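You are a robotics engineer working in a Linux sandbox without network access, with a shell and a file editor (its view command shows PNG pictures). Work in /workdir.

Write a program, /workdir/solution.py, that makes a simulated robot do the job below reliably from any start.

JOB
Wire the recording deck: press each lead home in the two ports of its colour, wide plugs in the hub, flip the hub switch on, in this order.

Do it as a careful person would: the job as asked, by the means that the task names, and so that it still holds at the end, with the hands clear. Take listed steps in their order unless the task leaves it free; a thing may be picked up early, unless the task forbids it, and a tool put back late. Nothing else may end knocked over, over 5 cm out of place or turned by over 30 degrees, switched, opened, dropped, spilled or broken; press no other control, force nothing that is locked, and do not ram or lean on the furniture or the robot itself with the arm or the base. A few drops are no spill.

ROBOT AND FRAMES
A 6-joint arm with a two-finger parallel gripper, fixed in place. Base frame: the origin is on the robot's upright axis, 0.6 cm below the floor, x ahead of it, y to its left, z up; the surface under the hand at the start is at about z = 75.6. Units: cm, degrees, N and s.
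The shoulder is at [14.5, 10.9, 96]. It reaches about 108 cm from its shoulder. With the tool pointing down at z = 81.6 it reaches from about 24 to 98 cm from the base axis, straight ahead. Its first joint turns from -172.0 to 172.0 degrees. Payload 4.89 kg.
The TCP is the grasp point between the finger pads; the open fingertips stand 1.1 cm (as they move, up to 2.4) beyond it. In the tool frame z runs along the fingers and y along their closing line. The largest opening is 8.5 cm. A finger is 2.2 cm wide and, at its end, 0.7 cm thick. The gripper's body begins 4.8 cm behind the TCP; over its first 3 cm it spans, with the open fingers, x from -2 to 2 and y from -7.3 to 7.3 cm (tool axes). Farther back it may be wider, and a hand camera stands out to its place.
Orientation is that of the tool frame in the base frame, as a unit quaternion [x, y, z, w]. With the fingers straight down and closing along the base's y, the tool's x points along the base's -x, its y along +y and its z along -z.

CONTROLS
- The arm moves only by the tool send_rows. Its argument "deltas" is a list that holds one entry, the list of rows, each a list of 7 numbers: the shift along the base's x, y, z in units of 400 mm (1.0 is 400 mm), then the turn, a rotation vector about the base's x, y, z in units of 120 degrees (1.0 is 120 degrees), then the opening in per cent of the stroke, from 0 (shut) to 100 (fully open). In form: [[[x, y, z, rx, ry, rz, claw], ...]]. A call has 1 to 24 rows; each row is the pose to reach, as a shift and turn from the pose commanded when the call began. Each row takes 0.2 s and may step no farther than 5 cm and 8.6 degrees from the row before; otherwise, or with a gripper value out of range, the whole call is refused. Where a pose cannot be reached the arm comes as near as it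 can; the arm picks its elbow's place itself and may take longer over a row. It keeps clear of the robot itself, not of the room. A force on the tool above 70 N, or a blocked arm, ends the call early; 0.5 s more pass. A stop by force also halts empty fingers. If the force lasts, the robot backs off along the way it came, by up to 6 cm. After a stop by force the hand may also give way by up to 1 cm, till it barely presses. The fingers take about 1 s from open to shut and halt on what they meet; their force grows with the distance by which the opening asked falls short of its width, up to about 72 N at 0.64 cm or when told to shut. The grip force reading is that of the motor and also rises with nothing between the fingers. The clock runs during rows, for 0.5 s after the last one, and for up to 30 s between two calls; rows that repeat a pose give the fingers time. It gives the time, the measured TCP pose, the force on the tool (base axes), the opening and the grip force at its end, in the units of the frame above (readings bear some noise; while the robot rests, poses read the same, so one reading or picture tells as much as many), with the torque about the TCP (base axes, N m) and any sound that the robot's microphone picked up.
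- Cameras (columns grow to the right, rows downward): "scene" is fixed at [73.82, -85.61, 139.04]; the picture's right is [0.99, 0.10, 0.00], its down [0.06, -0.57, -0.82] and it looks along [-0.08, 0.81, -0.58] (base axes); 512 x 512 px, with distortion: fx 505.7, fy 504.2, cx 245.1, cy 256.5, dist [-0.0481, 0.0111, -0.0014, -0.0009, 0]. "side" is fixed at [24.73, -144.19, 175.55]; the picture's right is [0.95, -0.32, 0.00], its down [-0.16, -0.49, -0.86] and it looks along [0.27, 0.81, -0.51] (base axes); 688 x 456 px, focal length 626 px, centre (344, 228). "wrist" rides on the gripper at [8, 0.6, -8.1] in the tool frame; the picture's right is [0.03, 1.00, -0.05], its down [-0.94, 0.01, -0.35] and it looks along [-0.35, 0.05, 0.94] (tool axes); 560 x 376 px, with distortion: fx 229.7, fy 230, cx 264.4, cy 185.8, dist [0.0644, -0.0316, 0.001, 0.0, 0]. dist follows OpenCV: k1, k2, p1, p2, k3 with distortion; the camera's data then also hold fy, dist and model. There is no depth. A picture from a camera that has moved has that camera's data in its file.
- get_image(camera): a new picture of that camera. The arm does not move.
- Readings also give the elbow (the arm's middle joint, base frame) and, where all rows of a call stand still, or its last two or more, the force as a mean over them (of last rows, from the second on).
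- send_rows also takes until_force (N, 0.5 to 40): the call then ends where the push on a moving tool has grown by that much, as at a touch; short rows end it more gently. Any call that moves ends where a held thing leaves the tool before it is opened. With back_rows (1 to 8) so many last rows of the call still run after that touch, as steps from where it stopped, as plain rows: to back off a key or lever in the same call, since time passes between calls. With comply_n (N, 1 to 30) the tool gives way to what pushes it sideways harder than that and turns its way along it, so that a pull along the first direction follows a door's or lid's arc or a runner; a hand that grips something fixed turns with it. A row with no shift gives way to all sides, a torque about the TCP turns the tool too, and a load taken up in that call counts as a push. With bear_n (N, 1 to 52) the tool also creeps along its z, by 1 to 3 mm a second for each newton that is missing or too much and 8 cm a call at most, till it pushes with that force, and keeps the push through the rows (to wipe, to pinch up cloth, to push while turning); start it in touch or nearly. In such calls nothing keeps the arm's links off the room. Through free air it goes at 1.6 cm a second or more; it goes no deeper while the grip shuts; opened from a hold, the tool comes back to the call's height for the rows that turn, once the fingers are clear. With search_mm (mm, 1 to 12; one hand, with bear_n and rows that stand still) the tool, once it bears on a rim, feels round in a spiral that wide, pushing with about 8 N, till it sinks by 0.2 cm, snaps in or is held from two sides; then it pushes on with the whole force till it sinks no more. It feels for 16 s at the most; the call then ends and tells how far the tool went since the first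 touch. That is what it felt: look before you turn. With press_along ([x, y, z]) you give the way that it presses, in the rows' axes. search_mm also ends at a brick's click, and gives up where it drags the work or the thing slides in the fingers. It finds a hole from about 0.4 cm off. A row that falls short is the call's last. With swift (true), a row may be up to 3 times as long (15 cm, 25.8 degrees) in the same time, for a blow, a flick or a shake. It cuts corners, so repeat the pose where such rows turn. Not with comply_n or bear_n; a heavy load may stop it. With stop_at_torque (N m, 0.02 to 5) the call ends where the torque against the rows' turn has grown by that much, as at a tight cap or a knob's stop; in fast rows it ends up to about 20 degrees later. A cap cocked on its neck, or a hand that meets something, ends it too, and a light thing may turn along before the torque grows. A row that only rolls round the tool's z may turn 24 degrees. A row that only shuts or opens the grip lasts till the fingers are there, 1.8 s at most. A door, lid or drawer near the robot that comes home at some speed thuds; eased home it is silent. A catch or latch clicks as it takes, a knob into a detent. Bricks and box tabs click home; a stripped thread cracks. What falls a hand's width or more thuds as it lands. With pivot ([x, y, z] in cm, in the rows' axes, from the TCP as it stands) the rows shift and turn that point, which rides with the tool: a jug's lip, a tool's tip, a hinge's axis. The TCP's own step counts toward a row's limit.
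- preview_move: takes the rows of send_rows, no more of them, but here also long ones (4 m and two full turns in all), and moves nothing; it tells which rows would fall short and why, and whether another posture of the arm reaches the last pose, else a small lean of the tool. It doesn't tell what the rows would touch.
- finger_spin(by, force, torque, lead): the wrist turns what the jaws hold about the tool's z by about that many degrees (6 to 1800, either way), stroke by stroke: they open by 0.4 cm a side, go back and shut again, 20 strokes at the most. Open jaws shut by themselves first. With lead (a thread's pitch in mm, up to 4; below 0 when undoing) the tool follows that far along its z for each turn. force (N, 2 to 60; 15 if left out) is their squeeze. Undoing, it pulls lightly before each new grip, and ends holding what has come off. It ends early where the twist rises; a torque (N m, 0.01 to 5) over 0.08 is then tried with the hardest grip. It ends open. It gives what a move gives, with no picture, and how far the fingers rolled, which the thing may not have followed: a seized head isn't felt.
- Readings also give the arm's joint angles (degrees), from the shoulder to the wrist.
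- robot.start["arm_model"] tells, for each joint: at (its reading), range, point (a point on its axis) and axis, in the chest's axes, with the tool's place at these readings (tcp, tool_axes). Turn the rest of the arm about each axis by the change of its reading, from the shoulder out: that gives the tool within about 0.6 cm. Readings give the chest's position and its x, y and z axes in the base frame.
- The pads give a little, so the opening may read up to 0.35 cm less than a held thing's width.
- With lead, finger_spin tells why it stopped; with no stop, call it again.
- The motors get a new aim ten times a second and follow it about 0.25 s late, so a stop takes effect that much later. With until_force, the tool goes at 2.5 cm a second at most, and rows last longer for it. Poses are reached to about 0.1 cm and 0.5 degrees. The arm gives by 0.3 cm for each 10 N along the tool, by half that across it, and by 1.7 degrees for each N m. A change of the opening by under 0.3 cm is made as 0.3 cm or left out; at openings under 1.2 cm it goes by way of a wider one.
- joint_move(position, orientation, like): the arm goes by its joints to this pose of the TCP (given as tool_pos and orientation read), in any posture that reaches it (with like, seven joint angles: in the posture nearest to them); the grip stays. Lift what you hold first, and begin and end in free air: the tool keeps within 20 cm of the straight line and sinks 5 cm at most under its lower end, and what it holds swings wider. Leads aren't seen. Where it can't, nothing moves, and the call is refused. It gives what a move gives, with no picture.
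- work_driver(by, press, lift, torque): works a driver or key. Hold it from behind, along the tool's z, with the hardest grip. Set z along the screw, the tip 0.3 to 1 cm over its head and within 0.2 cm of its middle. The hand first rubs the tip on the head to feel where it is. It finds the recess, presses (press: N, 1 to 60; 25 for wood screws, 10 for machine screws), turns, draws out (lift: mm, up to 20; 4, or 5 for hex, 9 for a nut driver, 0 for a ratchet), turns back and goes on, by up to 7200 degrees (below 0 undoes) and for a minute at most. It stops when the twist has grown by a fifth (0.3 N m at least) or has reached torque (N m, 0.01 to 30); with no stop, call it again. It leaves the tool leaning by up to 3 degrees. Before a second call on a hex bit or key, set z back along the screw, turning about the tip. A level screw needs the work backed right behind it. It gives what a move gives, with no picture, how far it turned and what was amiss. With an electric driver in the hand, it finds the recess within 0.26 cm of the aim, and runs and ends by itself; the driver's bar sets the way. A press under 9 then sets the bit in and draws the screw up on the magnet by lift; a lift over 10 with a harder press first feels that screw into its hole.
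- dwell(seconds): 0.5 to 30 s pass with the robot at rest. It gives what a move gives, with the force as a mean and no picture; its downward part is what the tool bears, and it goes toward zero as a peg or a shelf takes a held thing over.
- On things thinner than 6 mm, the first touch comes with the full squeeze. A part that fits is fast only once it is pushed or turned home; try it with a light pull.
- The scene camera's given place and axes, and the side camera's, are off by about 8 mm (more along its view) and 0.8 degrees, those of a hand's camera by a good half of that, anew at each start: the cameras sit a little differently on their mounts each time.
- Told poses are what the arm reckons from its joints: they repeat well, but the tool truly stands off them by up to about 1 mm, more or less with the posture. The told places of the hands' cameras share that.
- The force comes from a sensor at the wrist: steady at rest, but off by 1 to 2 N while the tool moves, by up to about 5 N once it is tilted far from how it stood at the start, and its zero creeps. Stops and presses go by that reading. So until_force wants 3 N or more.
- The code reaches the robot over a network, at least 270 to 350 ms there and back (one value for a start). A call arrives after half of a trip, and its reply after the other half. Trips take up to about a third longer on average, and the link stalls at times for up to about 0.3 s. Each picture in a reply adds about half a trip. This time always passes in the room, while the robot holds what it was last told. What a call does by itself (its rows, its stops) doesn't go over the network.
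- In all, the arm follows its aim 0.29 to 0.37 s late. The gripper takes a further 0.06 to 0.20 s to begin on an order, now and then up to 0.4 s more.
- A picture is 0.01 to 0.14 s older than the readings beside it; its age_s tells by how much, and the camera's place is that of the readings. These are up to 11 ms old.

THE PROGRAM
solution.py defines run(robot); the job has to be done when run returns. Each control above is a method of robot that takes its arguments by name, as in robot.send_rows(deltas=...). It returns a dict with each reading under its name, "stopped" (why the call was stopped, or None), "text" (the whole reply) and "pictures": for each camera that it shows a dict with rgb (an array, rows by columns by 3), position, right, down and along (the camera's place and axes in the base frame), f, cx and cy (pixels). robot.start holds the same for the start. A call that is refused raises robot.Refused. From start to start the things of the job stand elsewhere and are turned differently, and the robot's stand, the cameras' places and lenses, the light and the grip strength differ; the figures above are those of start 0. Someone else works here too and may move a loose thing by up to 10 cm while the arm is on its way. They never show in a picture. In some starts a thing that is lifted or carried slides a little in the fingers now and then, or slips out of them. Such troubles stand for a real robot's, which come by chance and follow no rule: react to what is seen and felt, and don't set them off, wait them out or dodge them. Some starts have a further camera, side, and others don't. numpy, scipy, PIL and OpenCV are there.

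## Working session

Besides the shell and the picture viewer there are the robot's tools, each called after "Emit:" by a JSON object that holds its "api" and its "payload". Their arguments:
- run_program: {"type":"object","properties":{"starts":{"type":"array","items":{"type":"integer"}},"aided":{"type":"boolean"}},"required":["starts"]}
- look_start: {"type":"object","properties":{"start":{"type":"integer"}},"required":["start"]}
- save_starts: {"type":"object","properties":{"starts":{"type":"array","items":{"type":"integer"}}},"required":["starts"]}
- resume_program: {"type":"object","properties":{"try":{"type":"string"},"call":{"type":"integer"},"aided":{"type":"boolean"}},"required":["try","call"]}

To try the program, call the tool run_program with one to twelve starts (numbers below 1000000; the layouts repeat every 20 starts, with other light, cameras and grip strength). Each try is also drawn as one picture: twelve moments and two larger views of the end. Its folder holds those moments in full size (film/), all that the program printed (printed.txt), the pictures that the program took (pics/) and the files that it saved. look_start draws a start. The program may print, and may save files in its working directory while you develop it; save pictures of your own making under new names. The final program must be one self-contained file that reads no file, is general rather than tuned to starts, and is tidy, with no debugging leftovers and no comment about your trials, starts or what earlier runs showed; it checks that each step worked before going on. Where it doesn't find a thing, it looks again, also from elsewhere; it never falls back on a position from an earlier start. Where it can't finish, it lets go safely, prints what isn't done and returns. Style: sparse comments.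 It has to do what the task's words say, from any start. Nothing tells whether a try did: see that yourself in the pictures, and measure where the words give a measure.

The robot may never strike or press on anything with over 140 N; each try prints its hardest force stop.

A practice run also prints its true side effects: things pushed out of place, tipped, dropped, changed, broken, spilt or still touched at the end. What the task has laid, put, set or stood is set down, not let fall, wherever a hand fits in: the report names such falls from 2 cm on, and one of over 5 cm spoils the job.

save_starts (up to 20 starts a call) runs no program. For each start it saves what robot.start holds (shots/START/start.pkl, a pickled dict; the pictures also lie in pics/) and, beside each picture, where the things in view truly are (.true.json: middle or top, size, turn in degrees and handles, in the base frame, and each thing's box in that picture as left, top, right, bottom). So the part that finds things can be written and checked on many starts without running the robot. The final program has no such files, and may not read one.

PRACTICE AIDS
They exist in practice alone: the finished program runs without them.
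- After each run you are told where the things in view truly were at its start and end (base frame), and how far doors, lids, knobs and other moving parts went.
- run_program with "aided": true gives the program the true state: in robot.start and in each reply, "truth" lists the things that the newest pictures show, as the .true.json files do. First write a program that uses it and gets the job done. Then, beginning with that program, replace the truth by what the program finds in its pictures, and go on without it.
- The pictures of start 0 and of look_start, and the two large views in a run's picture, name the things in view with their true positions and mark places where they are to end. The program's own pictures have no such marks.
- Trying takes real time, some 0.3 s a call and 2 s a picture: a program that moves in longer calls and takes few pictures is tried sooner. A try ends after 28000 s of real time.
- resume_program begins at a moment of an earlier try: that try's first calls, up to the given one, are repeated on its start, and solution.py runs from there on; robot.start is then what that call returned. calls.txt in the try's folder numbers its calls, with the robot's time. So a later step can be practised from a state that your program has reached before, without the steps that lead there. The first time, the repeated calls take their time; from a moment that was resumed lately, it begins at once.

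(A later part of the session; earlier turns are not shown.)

```bash
cd /workdir && cat src/a_geom.py src/b_deck.py src/c_arm.py src/d_ports.py
```

```text
"""Wire the recording deck: seat the twelve plugs in their ports, then slide the hub switch on.

Lengths are in cm. The deck frame has its origin on the deck's top under the middle of the
row of ports, x into the ports, y along the row and z up.
"""
from collections import Counter, namedtuple
from functools import lru_cache
from itertools import permutations, product

import cv2
import numpy as np
from scipy import ndimage
from scipy.optimize import least_squares
from scipy.spatial import cKDTree
from scipy.spatial.transform import Rotation

TABLE_Z = 75.6
DECK_SIZE = (33.0, 63.0)
DECK_THICK = 0.8
FACE_FROM_MIDDLE = 10.5


def rot(axis, degrees):
    return Rotation.from_euler(axis, degrees, degrees=True).as_matrix()


def rotvec(vector):
    return cv2.Rodrigues(np.asarray(vector, float))[0]


def wrap(degrees):
    return (degrees + 180) % 360 - 180


class Pose:
    """A rigid frame: p is its origin and the columns of R are its axes."""

    def __init__(self, p=(0, 0, 0), R=np.eye(3)):
        self.p, self.R = np.array(p, float), np.array(R, float)

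    def __call__(self, points):
        return np.asarray(points, float) @ self.R.T + self.p

    def __mul__(self, other):
        return Pose(self(other.p), self.R @ other.R)

    def inv(self):
        return Pose(-self.p @ self.R, self.R.T)

    def shifted(self, x=0.0, y=0.0, z=0.0):
        return Pose(self.p + (x, y, z), self.R)

    @property
    def yaw(self):
        return np.degrees(np.arctan2(self.R[1, 0], self.R[0, 0]))


def between(start, goal, step, turn):
    """Poses on the way to the goal, at most so many cm and degrees apart."""
    spin = Rotation.from_matrix(goal.R @ start.R.T).as_rotvec()
    count = int(max(np.linalg.norm(goal.p - start.p) / step, np.degrees(np.linalg.norm(spin)) / turn)) + 1
    return [Pose(start.p + t * (goal.p - start.p), rotvec(t * spin) @ start.R)
            for t in np.arange(1, count + 1) / count]


def lattice(xs, ys, zs):
    return np.stack(np.meshgrid(xs, ys, zs, indexing="ij"), -1).squeeze()


def sample(image, uv, outside=0.0):
    flat = uv.reshape(-1, 2).astype(np.float32)
    count = len(flat)
    flat = np.resize(flat, (count // 1024 + 1, 1024, 2))
    values = cv2.remap(image, flat, None, cv2.INTER_LINEAR, borderValue=(outside,) * 4)
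    values = values.reshape((-1,) + image.shape[2:])[:count]
    return values.reshape(uv.shape[:-1] + image.shape[2:])


class View:
    """A picture with its lens; pose is the camera's place in the frame worked in."""

    def __init__(self, picture):
        self.rgb = np.asarray(picture["rgb"], np.float32)
        axes = np.array([picture["right"], picture["down"], picture["along"]], float).T
        self.told = Pose(picture["position"], Rotation.from_matrix(axes).as_matrix())
        self.pose = self.told
        self.focal = np.array([picture["f"], picture.get("fy", picture["f"])], float)
        self.centre = np.array([picture["cx"], picture["cy"]], float)
        self.dist = np.array(picture.get("dist", np.zeros(5)), float)
        self.clear = np.ones(self.rgb.shape[:2], np.float32)

    def project(self, points, pose=None):
        pose = pose or self.pose
        q = (np.asarray(points, float) - pose.p) @ pose.R
        depth = np.maximum(q[..., 2], 1e-3)
        x, y = q[..., 0] / depth, q[..., 1] / depth
        k1, k2, p1, p2, k3 = self.dist
        r2 = np.minimum(x * x + y * y, 2.6)
        gain = 1 + r2 * (k1 + r2 * (k2 + r2 * k3))
        x, y = np.clip(x, -9, 9), np.clip(y, -9, 9)
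        u = x * gain + 2 * p1 * x * y + p2 * (r2 + 2 * x * x)
        v = y * gain + 2 * p2 * x * y + p1 * (r2 + 2 * y * y)
        return np.stack([u, v], -1) * self.focal + self.centre


def warmth(view):
    rgb = cv2.GaussianBlur(view.rgb, (0, 0), 0.8) + 8
    return np.clip(np.log((rgb[..., 0] + rgb[..., 1]) / (2 * rgb[..., 2])), -0.1, 0.7)


def deck_outline(margin):
    """Points just off the plate's near side and its two ends, from the plate's middle."""
    hx, hy = DECK_SIZE[0] / 2, DECK_SIZE[1] / 2
    xs, ys = np.arange(1 - hx, hx - 7), np.arange(1 - hy, hy)
    return np.vstack([lattice(-hx - margin, ys, 0), lattice(xs, hy + margin, 0),
                      lattice(xs, -hy - margin, 0)])


def find_deck(views):
    """The grey plate on the wooden table, as a deck frame and the contrast of its outline."""
    axis = np.arange(-130.0, 130.0)
    tops = [sample(warmth(v), v.project(lattice(axis, axis, TABLE_Z + DECK_THICK)), np.nan)
            for v in views]
    best = (-1, None)
    for yaw in np.arange(-180, 180, 2.0):
        turned = lattice(np.arange(10.0, 130), np.arange(-110.0, 110), 0) @ rot("z", yaw).T
        score = 0
        for top in tops:
            image = sample(top, turned[..., 1::-1] - axis[0], np.nan)
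            across = np.nan_to_num(np.clip(np.roll(image, 1, 0) - np.roll(image, -1, 0), -0.3, 0.3))
            along = np.nan_to_num(np.clip(np.roll(image, 1, 1) - np.roll(image, -1, 1), -0.3, 0.3))
            across = np.roll(cv2.blur(across, (int(DECK_SIZE[1]), 3)), int(DECK_SIZE[0] / 2), 0)
            along = np.roll(cv2.blur(along, (3, int(DECK_SIZE[0]) - 6)), 3, 0)
            half = int(DECK_SIZE[1] / 2)
            score = score + 2 * across + np.roll(along, half, 1) - np.roll(along, -half, 1)
        peak = np.unravel_index(np.argmax(score), score.shape)
        if score[peak] > best[0]:
            best = (score[peak], np.array([*turned[peak][:2], yaw]))

    maps = [warmth(v) for v in views]

    def contrast(guess, margin):
        plate = Pose((*guess[:2], TABLE_Z + DECK_THICK), rot("z", guess[2]))
        steps = [sample(m, v.project(plate(deck_outline(margin))), np.nan)
                 - sample(m, v.project(plate(deck_outline(-margin))), np.nan)
                 for v, m in zip(views, maps)]
        return np.nan_to_num(np.clip(steps, -0.3, 0.3)).mean()

    guess = best[1]
    for step in (1.0, 1.0, 0.5, 0.5, 0.25):
        trials = guess + step * lattice(*[(0, -1, 1)] * 3).reshape(-1, 3)
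        guess = max(trials, key=lambda t: contrast(t, 1.5) + contrast(t, 0.6))
    plate = Pose((*guess[:2], TABLE_Z + DECK_THICK), rot("z", guess[2]))
    return plate * Pose((FACE_FROM_MIDDLE, 0, 0)), contrast(guess, 1.5)


TOOL_DOWN = np.diag([-1.0, 1.0, -1.0])
STROKE = 8.52


def attitude(yaw=0.0, lean=0.0, roll=0.0):
    """Tool axes; with a lean the fingers point toward the ports and the hand stays back."""
    return rot("z", yaw) @ rot("x", roll) @ rot("y", -lean) @ TOOL_DOWN


class Arm:
    """The robot's controls, with all poses in one working frame."""

    def __init__(self, robot):
        self.robot = robot
        self.frame = Pose()
        self.reply = robot.start
        self.aim = self.measured()
        self.gap = robot.start["opening"]
        self.told_mount = self.aim.inv() * View(robot.start["pictures"]["wrist"]).told
        self.mount_fix = Pose()

    def measured(self):
        return Pose(self.reply["tool_pos"], Rotation.from_quat(self.reply["orientation"]).as_matrix())

    @property
    def pose(self):
        return self.frame.inv() * self.measured()

    @property
    def force(self):
        return np.asarray(self.reply.get("mean force", self.reply["force"])) @ self.frame.R

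    @property
    def mount(self):
        return self.told_mount * self.mount_fix

    def heard(self, sound):
        return sound in str(self.reply.get("heard"))

    def send(self, poses, **options):
        """Runs through the poses, a row each; tells whether the call was stopped."""
        poses = [self.frame * pose for pose in poses]
        for first in range(0, len(poses), 24):
            part = poses[first:first + 24]
            rows = [[*(pose.p - self.aim.p) / 40,
                     *Rotation.from_matrix(pose.R @ self.aim.R.T).as_rotvec(degrees=True) / 120,
                     np.clip(100 * self.gap / STROKE, 0, 100)] for pose in part]
            self.reply = self.robot.send_rows(deltas=[np.array(rows).tolist()], **options)
            self.aim = part[-1]
            if self.reply["stopped"]:
                self.aim = self.measured()
                return True
        return False

    def move(self, *goals, step=4.0, turn=8.0, rest=1, gap=None, **options):
        if gap is not None:
            self.gap = gap
        here, poses = self.frame.inv() * self.aim, []
        for goal in goals:
            poses += between(here, goal, step, turn)
            here = goal
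        return self.send(poses + [here] * rest, **options)

    def look(self):
        self.aim = self.measured()
        view = View(self.robot.get_image(camera="wrist")["pictures"]["wrist"])
        view.gap = self.reply["opening"]
        return self.place(view)

    def place(self, view):
        view.pose = self.frame.inv() * view.told * self.mount_fix
        mask_fingers(view, view.pose * self.mount.inv(), view.gap)
        return view


LABEL_SIZE = (2.6, 2.8)
PORT_Z = 2.4
PORT_COUNT = 12
PAD_HALF = 1.1
PAD_THICK = 0.72


def tip_reach(gap):
    """How far the fingertips stand beyond the TCP at this opening."""
    return np.interp(gap, (0, 1.2, 2.6, 4.0, 6.0, STROKE), (2.42, 2.41, 2.34, 2.21, 1.87, 1.1))


def finger_boxes(gap):
    """The fingers as boxes (low corner, high corner) in the tool frame."""
    tip, half = tip_reach(gap), gap / 2
    one = np.array([[(-PAD_HALF, half, tip - 3.8), (PAD_HALF, half + PAD_THICK, tip)],
                    [(-0.8, half + 0.5, tip - 4.0), (0.8, half + 1.45, tip - 1.3)],
                    [(-1.95, half + 0.2, tip - 9.0), (1.95, half + 1.9, tip - 3.8)],
                    [(-1.4, half + 1.0, tip - 9.0), (1.4, half + 4.2, tip - 4.4)]])
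    return np.concatenate([one, one * (1, -1, 1)])


def mask_fingers(view, tool, gap):
    clear = np.ones(view.rgb.shape[:2], np.uint8)
    for low, high in finger_boxes(gap):
        corners = view.project(tool(lattice(*zip(low, high)).reshape(-1, 3)))
        cv2.fillConvexPoly(clear, cv2.convexHull(np.round(corners).astype(np.int32)), 0)
    view.clear = clear.astype(np.float32)


def seen(view, points, margin=0):
    clear = view.clear
    if margin:
        clear = cv2.erode(clear, np.ones((2 * margin + 1,) * 2, np.uint8))
    return sample(clear, view.project(points)) > 0.99


def label_response(view, face):
    """How much each place of the face (1 mm cells, y by z) looks like the middle of a label."""
    uv = view.project(face)
    image = np.log(sample(view.rgb, uv) + 12)
    hy, hz = (int(round(5 * s)) for s in LABEL_SIZE)
    upright, level = cv2.blur(image, (2 * hz - 7, 1)), cv2.blur(image, (1, 2 * hy - 7))

    def ring(out):
        return np.array([np.roll(upright, s * (hy + out), 0) for s in (1, -1)]
                        + [np.roll(level, s * (hz + out), 1) for s in (1, -1)])

    inner = ring(-4)
    fill = inner.mean(0)
    drop = np.abs(fill - ring(1)).max(-1)
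    uneven = np.abs(inner - fill).max(-1).mean(0)
    response = np.clip(0.5 * drop.min(0) + 0.5 * np.minimum(drop, 0.6).mean(0) - uneven, 0, 0.5)
    sight = face - view.pose.p
    facing = sight[..., 0] > 0.45 * np.linalg.norm(sight, axis=-1)
    clear = cv2.blur(sample(view.clear, uv), (2 * hz, 2 * hy)) > 0.97
    return np.where(clear & facing, response, np.nan)


def labels_on(views, plane):
    """The most label-like places in one level row on this plane, and their strengths."""
    face = plane(lattice(0, np.arange(-36, 36, 0.1), np.arange(-2.0, 6.8, 0.1)))
    maps = np.array([label_response(v, face) for v in views])
    spread = np.array([cv2.GaussianBlur(np.nan_to_num(m), (0, 0), 1.5) for m in maps])
    mean = spread.sum(0) / np.maximum(np.isfinite(maps).sum(0), 2)
    row = np.argmax((mean ** 2).sum(0))
    line = mean[:, max(row - 2, 0):row + 3].max(1)
    line[:20] = line[-20:] = 0
    peaks = np.flatnonzero((line == ndimage.maximum_filter1d(line, 55)) & (line > 0.03))
    peaks = np.sort(peaks[np.argsort(-line[peaks])[:PORT_COUNT]])
    return face[peaks, row], line[peaks]


def find_labels(views):
    """The clearest labels, from the plane on which all the views agree."""
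    def trial(x, yaw):
        places, strengths = labels_on(views, Pose((x, 0, 0), rot("z", yaw)))
        return strengths.sum(), x, yaw, places[strengths > 0.4 * strengths.max(initial=0)]

    best = max((trial(x, 0) for x in np.arange(-5, 5.1, 1.0)), key=lambda t: t[0])
    for step in (0.8, 0.4):
        best = max((trial(best[1] + step * i, best[2] + 1.5 * step * j)
                    for i in (-1, 0, 1) for j in (-1, 0, 1)), key=lambda t: t[0])
    return best[3]


def label_sights(view, port):
    """Where a label's edges are mirror images: a list of (pixel, direction in which it holds)."""
    sight = port - view.pose.p
    if sight[0] < 0.5 * np.linalg.norm(sight):
        return []
    face = port + lattice(0, np.arange(-30, 31) / 10, np.arange(-30, 31) / 10)
    response = cv2.GaussianBlur(np.nan_to_num(label_response(view, face)), (0, 0), 1)[17:-17, 17:-17]
    port = face[17:-17, 17:-17].reshape(-1, 3)[response.argmax()]
    if response.max() < 0.06 or not seen(view, port + lattice(0, (-1.7, 0, 1.7), (-1.8, 0, 1.8)), 6).all():
        return []
    middle, out, along = port.copy(), np.arange(-0.7, 0.701, 0.02), np.linspace(-0.9, 0.9, 19)
    clean = {}
    for reach in (10, 5, 3):
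        for axis, half in ((1, LABEL_SIZE[0] / 2), (2, LABEL_SIZE[1] / 2)):
            slopes = []
            for side in (1, -1):
                points = np.zeros((len(out), len(along), 3))
                points[..., axis], points[..., 3 - axis] = side * (half + out[:, None]), along
                profile = sample(view.rgb, view.project(middle + points)).mean(1)
                slopes.append(ndimage.gaussian_filter1d(profile, 1.5, axis=0, order=1))
            window = np.exp(-0.5 * ((out[:, None] - 0.05) / 0.22) ** 4)
            shifts = np.arange(-reach, reach + 1)
            one = np.array([np.roll(slopes[0], -s, 0) * window for s in shifts])
            two = np.array([np.roll(slopes[1], s, 0) * window for s in shifts])
            match = (one * two).sum((1, 2))
            likeness = match / np.sqrt((one ** 2).sum((1, 2)) * (two ** 2).sum((1, 2)) + 1e-9)
            k = int(np.clip(np.argmax(match), 1, len(shifts) - 2))
            a, b, c = match[k - 1:k + 2]
            middle[axis] += 0.02 * (shifts[k] + np.clip(0.5 * (a - c) / min(a - 2 * b + c, -1e-9), -1, 1))
            clean[axis] = likeness[k] > 0.87
    if not clean[1]:
        return []
    if not clean[2]:
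        middle[2] = port[2]
    pixel = view.project(middle)
    lines = [view.project(middle + 0.1 * np.eye(3)[3 - axis]) - pixel for axis in clean if clean[axis]]
    return [(*pixel, *np.array([-line[1], line[0]]) / np.linalg.norm(line)) for line in lines]


def adjust(views, ports, fix):
    """Fits the ports and the error of the camera's mount to all sightings of the labels."""
    told = [v.pose * fix.inv() for v in views]
    sights = [np.array([(k, *sight) for k, port in enumerate(ports) for sight in label_sights(v, port)])
              .reshape(-1, 5) for v in views]
    which = [s[:, 0].astype(int) for s in sights]
    count = len(ports)

    def unpack(x):
        row = Pose((x[6], 0, x[7]), rotvec((x[8], 0, x[9])))
        places = row(lattice(0, x[10:10 + count], PORT_Z))
        return Pose(x[:3], rotvec(x[3:6])), row, places, x[10 + count:].reshape(-1, 3)

    def misses(x):
        mount, _, places, wobble = unpack(x)
        return np.concatenate([
            ((v.project(places[k], (t * mount).shifted(*w)) - s[:, 1:3]) * s[:, 3:]).sum(1)
            for v, t, k, s, w in zip(views, told, which, sights, wobble)])

    def residuals(x):
        return np.concatenate([misses(x) / 0.15, x[:3] / 0.5, x[3:6] / 0.012, [x[8] / 0.003],
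                               x[10:10 + count] - ports[:, 1], x[10 + count:] / 0.02])

    slope, x0 = np.polyfit(ports[:, 1], ports[:, 0], 1)
    start = np.r_[fix.p, Rotation.from_matrix(fix.R).as_rotvec(), x0, ports[:, 2].mean() - PORT_Z,
                  0, -slope, ports[:, 1], np.zeros(3 * len(views))]
    x = least_squares(residuals, start, loss="soft_l1", x_scale="jac", max_nfev=40).x
    fix, row, places, _ = unpack(x)
    sightings = np.bincount(np.concatenate(which)[abs(misses(x)) < 0.5], minlength=count)
    note('  adjust', fix.p, sightings, len(misses(x)) - sightings.sum(), np.median(abs(misses(x))).round(3), abs(unpack(x)[3]).max().round(2)) #DEV
    return row, row.inv()(places), fix, sightings


def survey(arm):
    """Sets the arm's frame on the deck, calibrates its camera and returns the ports and views."""
    def tour(stations):
        for x, y, z, *angles in stations:
            arm.move(Pose((x, y, z), attitude(*angles)), rest=2)
            views.append(arm.look())

    def refine(ports):
        row, ports, arm.mount_fix, sightings = adjust(views, ports, arm.mount_fix)
        arm.frame = arm.frame * row
        for view in views:
            arm.place(view)
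        return ports, sightings

    views = []
    tour([(-16, y, 17, 0, 20) for y in (-16, 0, 16)])
    ports, _ = refine(find_labels(views))
    tour([(-7, 20, 8, 0, 12), (-7, 20, 7, 25, 28), (-8, 12, 9, -25, 25, 15), (-7, 8, 7, 0, 12),
          (-7, 0, 7, 35, 25), (-8, -2, 9, -35, 25, -20), (-7, -8, 7, 0, 12), (-8, -14, 9, 30, 25, 20),
          (-8, -24, 8, -25, 25), (-7, -24, 8, 0, 12)])
    for _ in range(2):
        ports, _ = refine(ports)
    ports, sightings = refine(labels_on(views[3:], Pose())[0])
    return ports, views, sightings


def deck_shift(views, places):
    """How far the deck has slid from its frame, and how many sightings of its labels agree."""
    xs, ys = np.arange(-4.5, 4.6, 0.3), np.arange(-35, 35, 0.1)
    faces = [lattice(x, ys, PORT_Z + np.arange(-18, 19) / 10) for x in xs]
    likeness = np.float32([sum(np.nan_to_num(label_response(view, face))[:, 16:21].max(1) for view in views)
                           for face in faces])
    trials = lattice(np.arange(-4, 4.1, 0.2), np.arange(-5, 5.1, 0.2), np.arange(-0.12, 0.121, 0.006)).reshape(-1, 3)
    spots = np.stack([(trials[:, 1:2] + places[:, 1] - ys[0]) / 0.1,
                      (trials[:, :1] - trials[:, 2:] * places[:, 1] - xs[0]) / 0.3], -1)
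    guess = trials[sample(likeness, spots).sum(1).argmax()]

    def moved(x):
        return Pose((*x[:2], 0), rotvec((0, 0, x[2])))

    sights = [(view, place, np.array(sight)) for view in views for place in places
              for sight in label_sights(view, moved(guess)(place))]

    def residuals(x):
        misses = [(view.project(moved(x)(place)) - sight[:2]) @ sight[2:] for view, place, sight in sights]
        return np.r_[np.array(misses) / 0.2, (x - guess) / (0.3, 0.3, 0.015)]

    x = least_squares(residuals, guess, loss="cauchy", x_scale="jac").x
    note('  shift', guess * (1, 1, 27), x * (1, 1, 27), len(sights), (abs(residuals(x)[:-3]) < 2.5).sum()) #DEV
    return moved(x), np.sum(abs(residuals(x)[:-3]) < 2.5)
```

```bash
cd /workdir && cat src/f_grasp.py src/f_plan.py src/dev.py; cat rp.py sm.py rd.sh
```

```text
WALL_Y = 33.7
HUB_HALF = 10.8
SHUT_REACH = 2.41
PINCH_GAP = 1.5
LOW_FLOOR, HIGH_FLOOR = 0.07, 0.47
LOCAL_X, LOCAL_Y = np.arange(-12, 5.01, CELL), np.arange(-7, 7.01, CELL)

# A firm grasp is good for pressing the plug home; any other only serves to lay it elsewhere.
Grasp = namedtuple("Grasp", "cost tool gap firm on_body")


@lru_cache(maxsize=None)
def hand_points(gap):
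    """Points all over the gripper, in the tool frame."""
    half = gap / 2
    links = [(1.1, half, half, 0, 3.8), (1.1, half + PAD_THICK, half + PAD_THICK, 0, 3.8),
             (0.8, half + 1.45, half + 1.45, 1.3, 3), (0.8, half + 1.45, half + 3.0, 3, 4.2),
             (1.95, half + 0.2, 0.5, 3.8, 10), (1.95, half + 1.9, 2.2, 3.8, 10),
             (1.2, half + 3.0, 6.5, 4.2, 8), (1.2, 6.5, 6.5, 8, 10),
             (4.0, 1.5, 1.5, 10.2, 24), (1.6, 4.2, 4.2, 10.2, 24)]
    points = [(x * deep, side * (y0 + t * (y1 - y0)), SHUT_REACH - h0 - t * (h1 - h0))
              for deep, y0, y1, h0, h1 in links
              for x, side, t in product((-1, 0, 1), (-1, 1), np.linspace(0, 1, 5))]
    camera, connector = box(6, 10.3, 2.8, 2.2) - (0, 0, 8.7), box(-6.5, -3.5, 2.2, 2.5) - (0, 0, 11.5)
    return np.vstack([points, camera, connector])


class Deck:
    """The ports, those of them that hold their plugs, and the room left for the hand."""

    def __init__(self, frame, ports):
        self.frame, self.ports, self.seated = frame, ports, set()
        self.wall_felt = np.inf
        self.microphone_y = max((p.y for p in ports if p.colour == "orange"), key=abs)

    @property
    def vacant(self):
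        return [port for port in self.ports if port not in self.seated]

    def span(self, colour):
        return np.sort([port.y for port in self.ports if port.colour == colour])

    def begun(self, colour):
        return any(port.colour == colour for port in self.seated)

    def fits(self, tool, gap, wall=WALL_Y):
        x, y, z = tool(hand_points(round(gap, 1))).T
        blocked = (y > min(wall, self.wall_felt)) | (x > -0.1) & (z < np.where(y > HUB_HALF, 6.5, 5.1))
        blocked |= (x > 2.4) & (z < 7.5)
        blocked |= (x > 0.8) & (z < 9.8) & (abs(y - self.microphone_y) < 2.2)
        for port in self.seated:
            blocked |= (x > -3.7) & (z < 3.1) & (abs(y - port.y) < port.kind.half_width + 0.15)
        place = self.frame(tool.p)
        wrist = heading(tool) + wrap(self.frame.yaw - np.degrees(np.arctan2(place[1], place[0])) + 12)
        return abs(wrist) < 160 and not blocked.any()

    def entry(self, port, hold, gap):
        """The seated pose for a plug held like this, rolled a little if the wall asks for it."""
        for roll in range(8 if self.wall_felt < np.inf else 1):
            pose = seat(port) * Pose(R=rot("x", roll))
            if self.fits(pose * hold.inv(), gap, WALL_Y + 0.5):
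                return pose
        return None


def heading(tool):
    return np.degrees(np.arctan2(-tool.R[0, 1], tool.R[1, 1]))


def centred(pose, tool):
    """Where a plug comes to lie in the tool frame as the pads close on its flanks."""
    local = tool.inv() * pose
    along = local.R[:, 0] * (1, 0, 1)
    along /= np.linalg.norm(along)
    across = np.array([0, np.sign(local.R[1, 1]), 0])
    return Pose(local.p * (1, 0, 1), np.c_[along, across, np.cross(along, across)])


def hull(views, points, layer):
    """How surely these points are filled: the least that any view which sees them shows."""
    least = np.full(points.shape[:-1], 2, np.float32)
    for view in views:
        least = np.minimum(least, sample(layer(view) + 2 * (1 - view.free), view.project(points), 2.0))
    return np.where(least > 1.01, 0, least)


def on_local(image, points):
    return sample(image, (points[..., ::-1] - (LOCAL_Y[0], LOCAL_X[0])) / CELL)


def direction(degrees):
    return np.stack([np.cos(np.radians(degrees)), np.sin(np.radians(degrees))], -1)


def trace_cord(own):
    """Follows the cord from the sleeve on a local map: rows of x, y and heading, 0.4 cm apart."""
    own = cv2.GaussianBlur(own, (0, 0), 1.5)
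    path = [(SLEEVE_END, 0.0, 0.0)]
    bends = lattice(*[(0, -4, 4, -9, 9, -15, 15)] * 2, 0).reshape(-1, 3)[:, (0, 1, 1, 2, 2)]
    while len(path) < 19:
        angles = path[-1][2] + bends.cumsum(1)
        ahead = path[-1][:2] - 0.4 * direction(angles).cumsum(1)
        merit = on_local(own, ahead) @ (0.3, 0.25, 0.15, 0.15, 0.15) - 0.0003 * (bends ** 2).sum(1)
        best = merit.argmax()
        if merit[best] < 0.2:
            break
        path.append((*ahead[best, 0], angles[best, 0]))


def surroundings(plug, plugs, views, deck):
    """Local maps round a plug: other plugs, lying cords, raised cords, and its own colour."""
    ground = flat(plug.pose)(lattice(LOCAL_X, LOCAL_Y, 0))
    views = sorted(views, key=lambda v: np.linalg.norm(v.pose.p - plug.pose.p))[:4]
    solid = np.zeros(ground.shape[:2], np.float32)
    for other in plugs:
        x, y, _ = np.moveaxis(flat(other.pose).inv()(ground), -1, 0)
        solid += (abs(x) < BODY_HALF + 0.05) & (abs(y) < other.kind.half_width + 0.05)
        solid += (x > SLEEVE_END) & (x < 0) & (abs(y) < 0.35)
        solid += (x > 0) & (x < BODY_HALF + other.kind.tip) & (abs(y) < other.kind.tip_half_width)
    lying = hull(views, ground + (0, 0, 0.25), lambda v: v.thin)
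    raised = hull(views, ground + (0, 0, 1.15), lambda v: v.thin)
    for colour, z in product({port.colour for port in deck.seated}, (1.7, 2.2)):
        raised = np.maximum(raised, hull(views, ground + (0, 0, z), lambda v: v.member[colour] * v.thin))
    own = np.maximum(*(hull(views, ground + (0, 0, z), lambda v: v.member[plug.colour]) for z in (0.2, 0.5)))
    return np.dstack([solid, lying, raised]), own


def finger_places(plug, clutter, cord):
    """Yields places for the open fingers round body or cord, with what stands in their way."""
    kind = plug.kind
    xs = np.arange(SLEEVE_END, BODY_HALF + kind.tip, 0.1)
    widths = np.select([xs < -BODY_HALF - 0.01, xs < BODY_HALF + 0.01], [0.35, kind.half_width], kind.tip_half_width)
    fine = ndimage.zoom(cord, (4, 1), order=1, mode="nearest")
    outline = np.vstack([np.c_[xs, widths], np.c_[xs, -widths]]
                        + [fine[:, :2] + r * direction(fine[:, 2] + 90) for r in (-0.2, 0, 0.2)]
                        + [lattice(x, np.linspace(-1, 1, 15) * kind.half_width, 0)[:, :2] for x in (-BODY_HALF, BODY_HALF)])
    anchors = [(x, 0, 0, skew) for x in (-0.45, -0.15, -0.8, 0.3, 0.8, 1.3, 1.75, -1.25, -1.75)
               for skew in (0, -12, 12, -25, 25, -40, 40)]
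    anchors += [(*row, skew) for row in cord[2:-2:2] for skew in (0, -15, 15, -35, 35, -55, 55)]
    cells = lattice(LOCAL_X, LOCAL_Y, 0)[..., :2]
    inside = abs(cells[..., 1]) < np.interp(cells[..., 0], xs, widths, 0, 0)
    clutter = clutter * np.float32(~inside * ramp(cKDTree(outline).query(cells, distance_upper_bound=0.3)[0], 0.12, 0.22))[..., None]
    lengthwise, outward = np.linspace(-1.15, 1.15, 13)[:, None, None], np.arange(-2.45, 1.3, 0.1)[:, None]
    for x, y, angle, skew in anchors:
        along, across = direction(angle + skew), direction(angle + skew + 90)
        near = outline[abs((outline - (x, y)) @ along) < PAD_HALF + 0.15] - (x, y)
        faces, in_way = [], np.zeros(4)
        for side in (across, -across):
            edge = (near @ side).max()
            strips = on_local(clutter, (x, y) + lengthwise * along + (edge + outward) * side).sum(0)
            swept = (0.02 * strips * (edge + outward > 0)).cumsum(0)[-5:]
            choices = np.c_[np.minimum(swept / (0.03, 0.2, 0.3), (9, 1, 1)), (0.3, 0.14, 0.05, 0.01, 0)]
            best = np.argmin(choices @ (2, 1, 1, 1))
            faces.append(edge + 0.12 + 0.1 * best)
            in_way += choices[best]
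        middle = (x, y) + across * (faces[0] - faces[1]) / 2
        yield middle, angle + skew, sum(faces), np.copysign(np.hypot(x, y), x), abs(skew), in_way


def hand_at(middle, floor, angle, lean):
    """The tool's pose with the lowest edge of its fingertips at the height of the floor."""
    tips = Pose((*middle, floor + PAD_HALF * abs(np.sin(np.radians(lean)))), attitude(angle, lean))
    return tips * Pose((0, 0, -SHUT_REACH))


def repeats(tool, tried):
    return sum(2 * np.exp(-np.sum((tool.p - t.p) ** 2) - np.sum((tool.R - t.R) ** 2)) for t in tried)


def plan_grasp(plug, port, plugs, views, deck, tried=()):
    """The best grasp of a loose plug; tool poses that were tried in vain are avoided."""
    clutter, own = surroundings(plug, plugs, views, deck)
    options = []
    for middle, angle, gap, offset, skew, in_way in finger_places(plug, clutter, trace_cord(own)):
        solid, lying, raised, tight = in_way
        cost = 2 * solid + 1.5 * raised + tight + 0.012 * skew
        on_body, floor = abs(offset) < 2, LOW_FLOOR
        if not on_body:
            cost += 0.4 + 0.07 * abs(offset) + 1.6 * lying
        elif lying > 0.4:
            cost, floor = cost + 0.8 + 0.4 * abs(offset + 0.45), HIGH_FLOOR
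        else:
            cost += 1.6 * lying + 0.25 * abs(offset + 0.45)
        leans = {8: 0, 2: 0.05, 20: 0.2, -12: 0.3, 33: 0.5, -25: 0.5}
        if floor == HIGH_FLOOR or offset > 0.5:
            leans = {2: 0, 8: 0.15, -12: 0.7, 20: 0.9}
        for (lean, extra), flip in product(leans.items(), (0, 180)):
            firm = -0.9 < offset < 0 and skew < 30 and 0 < lean < 10 and not flip
            place = (middle, floor, angle + flip, lean, gap, on_body)
            options.append((cost + extra + 2 + flip / 300, False, place))
            if firm:
                options.append((cost + extra, True, place))

    ground, best = flat(plug.pose), Grasp(np.inf, None, 0, False, False)
    for cost, firm, (middle, floor, angle, lean, gap, on_body) in sorted(options, key=lambda o: o[0]):
        if cost >= best.cost:
            break
        tool = ground * hand_at(middle, floor, angle, lean)
        cost += repeats(tool, tried)
        if cost < best.cost and deck.fits(tool, gap):
            if not firm or deck.entry(port, centred(plug.pose, tool), 2 * plug.kind.half_width):
                best = Grasp(cost, tool, gap, firm, on_body)
    return best


def plan_pinch(lead, wish, view, deck, tried):
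    """A pinch of the cord where the wish costs least: its cost, its place and the tool's pose.

    The place's x points across the cord, to the side where the plugs lie."""
    spot = lead.cord[wish(lead.cord).argmin()]
    origin = spot + (4, 0, 0)
    cells = origin + lattice(LOCAL_X, LOCAL_Y, 0)
    pixels = view.project(cells)
    own, leads = sample(view.member[lead.colour] * view.thin, pixels), sample(view.thin, pixels)
    points = cells[(own > 0.5) & (distance_to(lead.cord, cells) < 1)][:, :2]
    lengthwise, outward = np.linspace(-1.3, 1.3, 14)[:, None, None], np.arange(-16, 17) / 10
    best = np.inf, None, None
    for point in points[::6]:
        near = points[np.linalg.norm(points - point, axis=1) < 1.2]
        if len(near) < 20:
            continue
        middle = near.mean(0)
        spreads, axes = np.linalg.eigh(np.cov(near.T))
        across = axes[:, 0] * np.sign(axes[:, 0] @ (lead.ends.mean(0)[:2] - middle))
        patch = middle - origin[:2] + lengthwise * axes[:, 1] + outward[:, None] * across
        in_way = on_local(leads - own, patch).sum() + on_local(own, patch)[:, abs(outward) > 0.65].sum()
        cost = wish(middle) + 0.03 * in_way + 2 * ramp(spreads[1], 0.35, 0.15)
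        place = Pose((*middle, 0), rot("z", np.degrees(np.arctan2(across[1], across[0]))))
        floor = on_ground(place(box(-1.5, 1.5, PAD_HALF, 0)))[:, 2].max() + LOW_FLOOR
        for side, lean in product((90, -90), (0, 20, 35)):
            tool = place * hand_at((0, 0), floor, side, lean)
            total = cost + lean / 40 + 0.2 * (side < 0) + repeats(tool, tried)
            if total < best[0] and deck.fits(tool, PINCH_GAP):
                best = total, place, tool
    return best


BERTHS = np.linspace(-27, 27, 11)
HALF_LANE = 4.6
LOOP_LENGTH = 17.3


def shared(one, two):
    """How far ranges overlap; below zero, the gap between them."""
    return np.minimum(one[..., 1], two[..., 1]) - np.maximum(one[..., 0], two[..., 0])


def remote(lane, span):
    return ramp(shared(lane, span), -11, -15)


def stacking(lanes, levels):
    """How much the lead of each column lies on top of the lead of each row."""
    return (levels > levels[:, None]) * ramp(shared(lanes[:, None], lanes), 0.5, 3)


def plan_work(leads, levels, efforts, deck):
    """The next lead, with the berth to lay it in, or with None if it is to be wired.

    A seated cord traps what lies under it, so leads are moved until they can be wired in an
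    order in which each lies on top and comes to lie over no loose one."""
    count = len(leads)
    spans = np.array([deck.span(lead.colour) for lead in leads])
    begun = np.array([deck.begun(lead.colour) for lead in leads])
    ranks = np.array(list(permutations(range(count))))
    precedes = (ranks[:, :, None] < ranks[:, None]).reshape(len(ranks), -1).astype(float)
    encloses = shared(spans[:, None], spans) >= np.ptp(spans, axis=1)
    berths = BERTHS[:, None] + (-HALF_LANE, HALF_LANE)
    crossed = sum((0.4 * ramp(shared(berths, deck.span(port.colour)), 0, 3) for port in deck.seated), 0 * BERTHS)

    def weigh(spent, step, lanes, levels):
        stack = stacking(lanes, levels)
        buries = ramp(shared(spans[:, None] + (-2, 2), lanes), 0.3, 3.5)
        orders = precedes @ (3 * buries + 3 * stack + 0.1 * encloses + 4 * begun).ravel()
        fetching = np.maximum(remote(lanes, spans), 0.8 * stack.max(0)).sum() + 0.3 * stack.sum()
        step = step or (leads[ranks[orders.argmin()].argmin()], None)
        return spent + orders.min() + fetching, spent, step, lanes, levels

    best = weigh(0, None, np.array([lead.lane for lead in leads]), levels)
    plans = [best]
    for depth in range(4):
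        longer = []
        for _, spent, step, lanes, levels in plans:
            costs = spent + efforts + 9 * begun + 3 * stacking(lanes, levels).sum(1)
            for k, b in product(np.flatnonzero(costs < best[0]), range(len(BERTHS))):
                moved = np.arange(count) == k
                longer.append(weigh(costs[k] + crossed[b], step if depth else (leads[k], BERTHS[b]),
                                    np.where(moved[:, None], berths[b], lanes),
                                    np.where(moved, levels.max() + 1, levels)))
        plans = sorted(longer, key=lambda plan: plan[0])[:50]
        best = min([best] + plans, key=lambda plan: plan[0])
    note('  plan', round(best[0], 1), ' '.join(f'{l.colour[0].upper()}[{l.lane[0]:.0f},{l.lane[1]:.0f}]{len(l.plugs)}' + (f'>{q.mean():.0f}' if q[0] != l.lane[0] else '') for l, q in zip(leads, best[3]))) #DEV
    return best[2]


def loop_place(colour, middle, leeway, tops):
    """Where the bend of a lead is best laid so that it and its plugs rest on the bare deck."""
    others = np.clip(sum(top for other, top in tops.items() if other != colour), 0, 1)
    crowd = cv2.blur(others, (37, 45))
    places = lattice(np.arange(-25.5, -22.4, 0.5), np.arange(BERTHS[0], BERTHS[-1], 0.5), 0).reshape(-1, 3)
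    cost = ((places[:, 1] - middle) / leeway) ** 2 + 0.1 * abs(places[:, 0] + 25)
    cost += 6 * on_map(cv2.blur(others, (27, 33)), places)
    cost += sum(6 * on_map(crowd, places + (LOOP_LENGTH, y, 0)) for y in (-3.7, 3.7))
    return places[cost.argmin()]


def free_spots(colour, start, leads, tops, deck):
    """Places for laying down the end of a lead that lies at start, the best first, with their costs."""
    spots = lattice(np.arange(-14, -5.4, 0.75), np.arange(-27, 24.1, 0.75), 0).reshape(-1, 3)
    others = np.clip(sum(tops.values()) - 0.7 * tops[colour], 0, 1)
    way = distance_to(start[None], spots)
    cost = 14 * on_map(cv2.blur(others, (50, 55)), spots) + 0.08 * way + 1.5 * ramp(way, 4, 2)
    cost += 0.05 * abs(spots[:, 0] + 8) + 0.03 * np.maximum(-shared(spots[:, (1, 1)], deck.span(colour)), 0)
    for lead in leads:
        if lead.colour != colour:
            cost += ramp(shared(spots[:, (1, 1)], lead.lane), -3, 0)
            continue
        for mate in (plug.pose.p for plug in lead.plugs if np.linalg.norm(plug.pose.p - start) > 0.9):
            cost += 2 * ramp(distance_to(mate[None], spots), 6.5, 3)
            cost += 1.5 * ((spots[:, 1] - mate[1]) * (start[1] - mate[1]) < 0)
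    order = np.argsort(cost)
    return spots[order], cost[order]


import pickle as _pk, traceback as _tb
from PIL import Image as _Im
np.set_printoptions(precision=2, suppress=True, linewidth=200)
DEV_ROUNDS = 22
_D = {'notes': None, 'job': None, 'robot': None, 'save': True}
def note(*a):
    if _D['notes'] is None: _D['notes'] = open('notes.txt', 'w')
    print(*a, file=_D['notes'], flush=True)
class Logger:
    def __init__(s, robot):
        s._r = robot; s.start = robot.start; s.Refused = robot.Refused; s.log = [('start', {}, robot.start)]; s.truth = []
    def __getattr__(s, name):
        def call(**kw):
            r = getattr(s._r, name)(**kw)
            q = dict(r)
            if r.get('pictures'):
                q['pictures'] = {c: {**p, 'rgb': cv2.imencode('.png', np.asarray(p['rgb'], np.uint8))[1]} for c, p in r['pictures'].items()}
                s.truth = r.get('truth', [])
            else: q.pop('truth', None)
            s.log.append((name, kw, q))
            return r
        return call
def ncalls(): return len(_D['robot'].log) - 1
def register(job):
    _D['job'] = job; a = job.arm
    note('frame', a.frame.p, round(a.frame.yaw, 1), a.mount.p, ' '.join(f'{p.colour[0]}{p.y:.2f}' for p in job.deck.ports))
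def extra(r, n=60):
    return [l[:n] for l in r['text'].split('\n') if not l.startswith(('chest', 'elbow', 'joint', 'time', 'tool_pos', 'orient', 'force', 'mean f', 'wrist_t', 'opening', 'gripper_f'))] or ''
def _true(plug):
    F = _D['job'].arm.frame
    T = [(F.inv() * Pose(t['centre'], rot('z', t['yaw'] + 90)) * Pose((2.1 - t['size'][2] / 2, 0, 0)), t['tilt']) for t in _D['robot'].truth if t['name'] == f'{plug.kind.name} {plug.colour} plug']
    if not T: return ''
    P, tilt = min(T, key=lambda t: np.linalg.norm(t[0].p - plug.pose.p))
    return f'true {plug.pose.inv()(P.p)} {wrap(P.yaw - plug.pose.yaw):.0f} tilt {tilt}'
def _draw(v, plugs, s):
    im = cv2.resize(np.clip(v.balanced * 70, 0, 255).astype(np.uint8), None, fx=s, fy=s, interpolation=cv2.INTER_CUBIC)
    for p in plugs:
        for q in (v.project(p.pose(silhouette(p, v)[0])) + .5) * s - .5: cv2.circle(im, tuple(np.round(q).astype(int).tolist()), 0, (255, 0, 255), -1)
    return im
def _crop(im, q, name):
    if _D['save']: _Im.fromarray(cv2.getRectSubPix(im, (300, 300), (float(q[0]), float(q[1])))).save(f'd{ncalls():04d}_{name}.jpg', quality=90)
def show_grasp(job, plug, g, v):
    t = flat(plug.pose).inv() * g.tool
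    note('   grasp', f'cost {g.cost:.2f} firm {g.firm} body {g.on_body} gap {g.gap:.2f}', t((0, 0, SHUT_REACH)), f'skew {heading(t):.0f} lean {np.degrees(np.arcsin(-g.tool.R[2, 0])):.0f} z {plug.pose.p[2]:.2f}', _true(plug))
    im = _draw(v, [plug], 2)
    for s in (1, -1):
        c = g.tool([(x, s * (g.gap / 2 + y), SHUT_REACH) for x, y in ((-1.1, 0), (1.1, 0), (1.1, .72), (-1.1, .72))])
        cv2.polylines(im, [np.round(v.project(c) * 2).astype(np.int32)], True, (0, 255, 255))
    _crop(im, v.project(plug.pose((-1, 0, 0))) * 2, 'grasp')
def show_pinch(tool, v):
    im = _draw(v, [], 2)
    for s in (1, -1):
        c = tool([(x, s * (PINCH_GAP / 2 + y), SHUT_REACH) for x, y in ((-1.1, 0), (1.1, 0), (1.1, .72), (-1.1, .72))])
        cv2.polylines(im, [np.round(v.project(c) * 2).astype(np.int32)], True, (0, 255, 255))
    _crop(im, v.project(tool((0, 0, SHUT_REACH))) * 2, 'grasp')
def keep_state(job):
    a, d = job.arm, job.deck
    _D.setdefault('frames', []).append((ncalls(), a.frame.p, a.frame.R, [k for k, p in enumerate(d.ports) if p in d.seated]))
    _D.setdefault('levels', {})[ncalls()] = dict(job.levels), dict(job.shifts)
    if _D['save']: _pk.dump({'fix': (a.mount_fix.p, a.mount_fix.R), 'told': (a.told_mount.p, a.told_mount.R), 'ports': [(p.colour, p.y) for p in d.ports], 'frames': _D['frames'], 'levels': _D['levels']}, open('cal.pkl', 'wb'))
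def show_held(job, plug, hold, fit, v):
    d = (job.arm.pose * hold).inv() * fit.pose
    note('   held', d.p, f'pitch {Rotation.from_matrix(d.R).as_rotvec(degrees=True)[1]:.1f} score {fit.score:.2f} kept {plug.score:.2f}', _true(fit))
    _crop(_draw(v, [fit], 3), v.project(fit.pose.p) * 3, 'held')
def show_round(job, views, plugs):
    cells = lattice(np.arange(-31, 3, .1), np.arange(-44, 36, .1), 0.5); tot = 0; wt = 1e-12
    for v in views:
        px = v.project(cells); s = cells - v.pose.p; w = (sample(v.clear, px) > .99) * (s[..., 2] ** 2 / (s ** 2).sum(-1)) ** 25
        tot = tot + sample(v.balanced, px) * w[..., None]; wt = wt + w[..., None]
    im = np.clip(tot / wt * 70, 0, 255).astype(np.uint8)
    for p in plugs:
        c = p.pose([(x * 1.3, y * p.kind.half_width, 0) for x, y in ((-1, -1), (1, -1), (1.8, 0), (1, 1), (-1, 1))])
        cv2.polylines(im, [np.round((c[:, 1::-1] + (44, 31)) * 10).astype(np.int32)], True, (255, 0, 255))
    cv2.putText(im, f'call {ncalls()}', (5, 15), 0, .5, (255, 255, 255))
    if _D['save']: _Im.fromarray(im).save(f'd{ncalls():04d}_round.jpg', quality=90)
_run = run
def run(robot):
    _D['robot'] = robot = Logger(robot)
    try: _run(robot)
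    except Exception: note(_tb.format_exc()); print('EXC')
    finally:
        if _D['save']: _pk.dump(robot.log, open('log.pkl', 'wb'))
from tools import *
import sys,time,glob
class Stop(Exception): pass
class Replay:
    class Refused(Exception): pass
    def __init__(s,run,upto=10**9):
        s.L=log(run); s.start=s.L[0][2]; s.i=0; s.upto=upto
    def get(s,i):
        r=dict(s.L[i][2])
        if r.get('pictures'): r['pictures']={c:{**p,'rgb':cv2.imdecode(p['rgb'],1)} for c,p in r['pictures'].items()}
        return r
    def __getattr__(s,name):
        def call(**kw):
            s.i+=1
            if s.i>s.upto or s.i>=len(s.L): raise Stop
            assert s.L[s.i][0]==name,(s.i,name,s.L[s.i][0])
            return s.get(s.i)
        return call
exec(open('/workdir/solution.py').read())
_D['notes']=sys.stdout; _D['save']=False
def sheet(run,kind,n,lo=0,hi=10**9,scale=1,every=1):
    fs=[f for f in sorted(glob.glob(f'/workdir/runs/{run}/d*.jpg')) if any(k in f for k in kind.split()) and lo<=int(f.split('/')[-1][1:5])<=hi][::every]
    ims=[]
    for f in fs:
        im=np.array(Image.open(f)); im=cv2.resize(im,None,fx=scale,fy=scale,interpolation=cv2.INTER_AREA)
        if 'round' not in f: cv2.putText(im,f.split('/')[-1][1:5],(3,12),0,.4,(255,255,255))
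        ims.append(im)
    return grid(ims,n)
import os,re
def setup(run):
    R=Replay(run); arm=Arm(R); c=f'/workdir/runs/{run}/cal.pkl'
    if not os.path.exists(c):
        o=_D['notes']; _D['notes']=open(os.devnull,'w')
        arm.frame,_=find_deck([View(R.start["pictures"][k]) for k in ("scene","wrist")]); ports=read_ports(arm); _D['notes']=o
        pickle.dump({'fix':(arm.mount_fix.p,arm.mount_fix.R),'ports':[(p.colour,p.y) for p in ports],'frames':[(0,arm.frame.p,arm.frame.R,[])]},open(c,'wb'))
    C=pickle.load(open(c,'rb')); arm.mount_fix=Pose(*C['fix'])
    ports=[Port(k,LEADS[k][int(abs(y)>HUB_HALF)],y) for k,y in C['ports']]
    deck=Deck(Pose(),ports)
    def view(i):
        n,p,Rm,seated=[f for f in C['frames'] if f[0]<=i+6][-1]
        deck.frame=arm.frame=Pose(p,Rm); deck.seated={ports[k] for k in seated}
        r=R.get(i); v=View(r['pictures']['wrist']); arm.reply=[x[2] for x in R.L[:i] if 'opening' in x[2]][-1]; v.gap=arm.reply['opening']; return arm.place(v)
    rounds=[int(x) for x in re.findall(r'round \d+ call (\d+)',open(f'/workdir/runs/{run}/notes.txt').read())]
    return R,arm,deck,view,rounds
import sys,glob,re
def summary(d):
    t=open(d+'/notes.txt').read(); out=[]
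    for r in re.split(r'\nround ',t)[1:]:
        call=r.split()[2]; m=re.search(r'-> (\w+) (\w+)',r)
        if not m: out.append(f'{call}:end'); continue
        s=m[1][0]+m[2][0].upper()
        g=re.search(r'grasp cost (\S+) firm (\w+) body (\w+)',r)
        if g: s+=('' if g[2]=='True' else 'b' if g[3]=='True' else 'c')+(f'{float(g[1]):.1f}' if float(g[1])>.7 else '')
        if 'snap' in r: s+='+'
        if 'search' in r: s+='S'
        if 'blocked' in r: s+='K'
        if re.search(r'carried.*stopped',r): s+='#'
        if 'aside' in r: s+='>'
        if 'FAILED' in r:
            last=[l.split()[0] for l in r.split('FAILED')[0].strip().split('\n') if l.split()[0] not in('aside','carried')][-1]
            s=f'{call}:{s}!{last}'
        elif '+' not in s and '>' not in s: s=f'{call}:{s}?'
        out.append(s)
    print(d.split('/')[-1],' '.join(out),'EXC' if 'Traceback' in t else '',open(d+'/printed.txt').read().strip()[-80:])
for d in sorted(glob.glob(f'/workdir/runs/{sys.argv[1]}*'),key=lambda d:int(d.split('start')[-1])): summary(d)
#!/bin/sh
# rd.sh run call : one round's notes
awk -v c="$2" '/^round /{p=($4==c)} p' /workdir/runs/$1/notes.txt | grep -v '^   [wnr][A-Z](' | cut -c1-${3:-150}
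```

```bash
cd /workdir && cat > sm.py <<'EOF'
import sys,glob,re
def summary(d):
    t=open(d+'/notes.txt').read(); out=[]
    for r in re.split(r'\nround ',t)[1:]:
        call=r.split()[2]; m=re.search(r'-> (\w+) (\w+)(.*)',r)
        if not m: out.append(f'{call}:end'); continue
        s=m[1][0]+m[2][0].upper()
        if m[1]=='move': s+=f"{float(m[3].strip(' []').split()[1]):.0f}"
        g=re.search(r'grasp cost (\S+) firm (\w+) body (\w+)',r)
        if g: s+=('' if g[2]=='True' else 'b' if g[3]=='True' else 'c')+(f'{float(g[1]):.1f}' if float(g[1])>.7 else '')
        if 'snap' in r: s+='+'
        if 'search' in r: s+='S'
        if ' tap ' in r: s+='T'
        if 'rolled' in r: s+='R'
        if 'blocked' in r: s+='K'
        if 'snagged' in r: s+='G'
        if 'rise stopped' in r: s+='^'
        if 'thud' in r: s+='THUD'
        if re.search(r'carried.*stopped',r): s+='#'
        if 'aside' in r: s+='>'
        if 'FAILED' in r:
            last=[l.split()[0] for l in r.split('FAILED')[0].strip().split('\n') if l.split()[0] not in('aside','carried')][-1]
            s=f'{call}:{s}!{last}'
        elif '+' not in s: s=f'{call}:{s}'
        out.append(s)
    print(d.split('/')[-1],' '.join(out),'EXC' if 'Traceback' in t else '',open(d+'/printed.txt').read().strip()[-80:])
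for d in sorted(glob.glob(f'/workdir/runs/{sys.argv[1]}*'),key=lambda d:int(d.split('start')[-1])): summary(d)
EOF
python sm.py 013
```

```text
013_start0 35:mG20 58:mB-27 80:mW-24 nG+T wG+ 156:aGT 180:tG# 199:mG16G 218:mG15G 237:tG!shut 253:mG14G 272:tG 291:tG!shut 307:tG 326:tG 345:tG 364:tG 383:tG 402:tG 421:tG 440:tG 459:tG 478:end  
013_start1 35:mG21 57:mG22 79:mB-27 101:mW-24 123:mW-27 nG+T wG+ 200:mW-24 222:mW-26 244:nYc3.1> 264:nYST>!5.50 wY+ 332:nYR!rolled 353:nYR!rolled 374:nY1.6R!rolled aG+T 419:nYST>!6.08 461:nYST>!6.05 503:nY1.0ST>!tap 556:nYST>!tap 624:nYST>!tap 682:nY0.8S>!3.90 742:end  
013_start2 35:mG26 58:mB-27 80:mW-25 102:mW-25 124:mW-25 146:mW-25 168:mW-25 190:mG12 nG+ 238:aG 257:aG 277:wG2.3#!shut wG1.2+^ nY+ wY+ 378:mR26 400:mO0 nW+ wW+ rO+ 505:rOc2.8> rO+ 553:end  
013_start3 35:mG26 58:mB-27 80:mW-26 102:mG12 nG+ 150:aG 169:aG 188:wG1.7#!shut 208:wG1.5#!shut 227:wGc2.7> wG1.5+ 276:tG!shut 292:tG 311:nG!0.92 nY+ wY0.9+ wR+ nR+ 444:aR 467:aRT 491:mR-16G 510:mR-16!pinch 521:end  
013_start5 35:mG24 58:mB-27 81:mW-26 103:mG12 nG+ 151:aGT 176:mW-24 198:mW-27 220:tG 239:wGc2.7> 259:wGS!5.50 294:nGc2.8> 314:nGS!6.32 349:tG 368:tG 387:nGc2.9> 407:nGb2.5> 427:wGS!5.54 462:nGb2.7> 482:nG>!shut 502:mG14 525:mO11 565:end  
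013_start6 35:mG26 58:mB-27 81:mW-27 103:mW-24 125:mW-27 147:mW-24 169:mW-27 191:mG12 wG+ nG+ 266:nYc3.9> 286:aGT 311:tG 330:nGR!rolled 351:nGc2.9#> 371:nG!close 383:tG 402:nGc2.9#> 422:nGc3.3#> 442:tG# 461:tG 480:tG 499:end  
013_start8 35:mG26 58:mG26 80:mB-27 103:mW-24 125:mW-27 147:mG12 nG+ 195:aGT 220:mR26 242:mW-6!shut 258:mW-6!shut 274:mW-6 296:mB6!shut 312:mB6 334:mO-27 356:nWS>!2.18 394:wWS>!3.13 432:wWS!3.05 467:nWS!2.29 502:mO0!pinch 513:mO0!pinch 524:mO0 546:end  
013_start10 35:mG26!shut 53:mG26!shut 69:mG26 92:mB-27 114:mW-25 136:mG12 nG+ 184:aG wG+ wY+ nY+ wR+ nR+ 333:aR 357:aG aR+T rO+ rO+ 455:mW-13 nW+ 503:aO wW1.5+^ 556:end  
```

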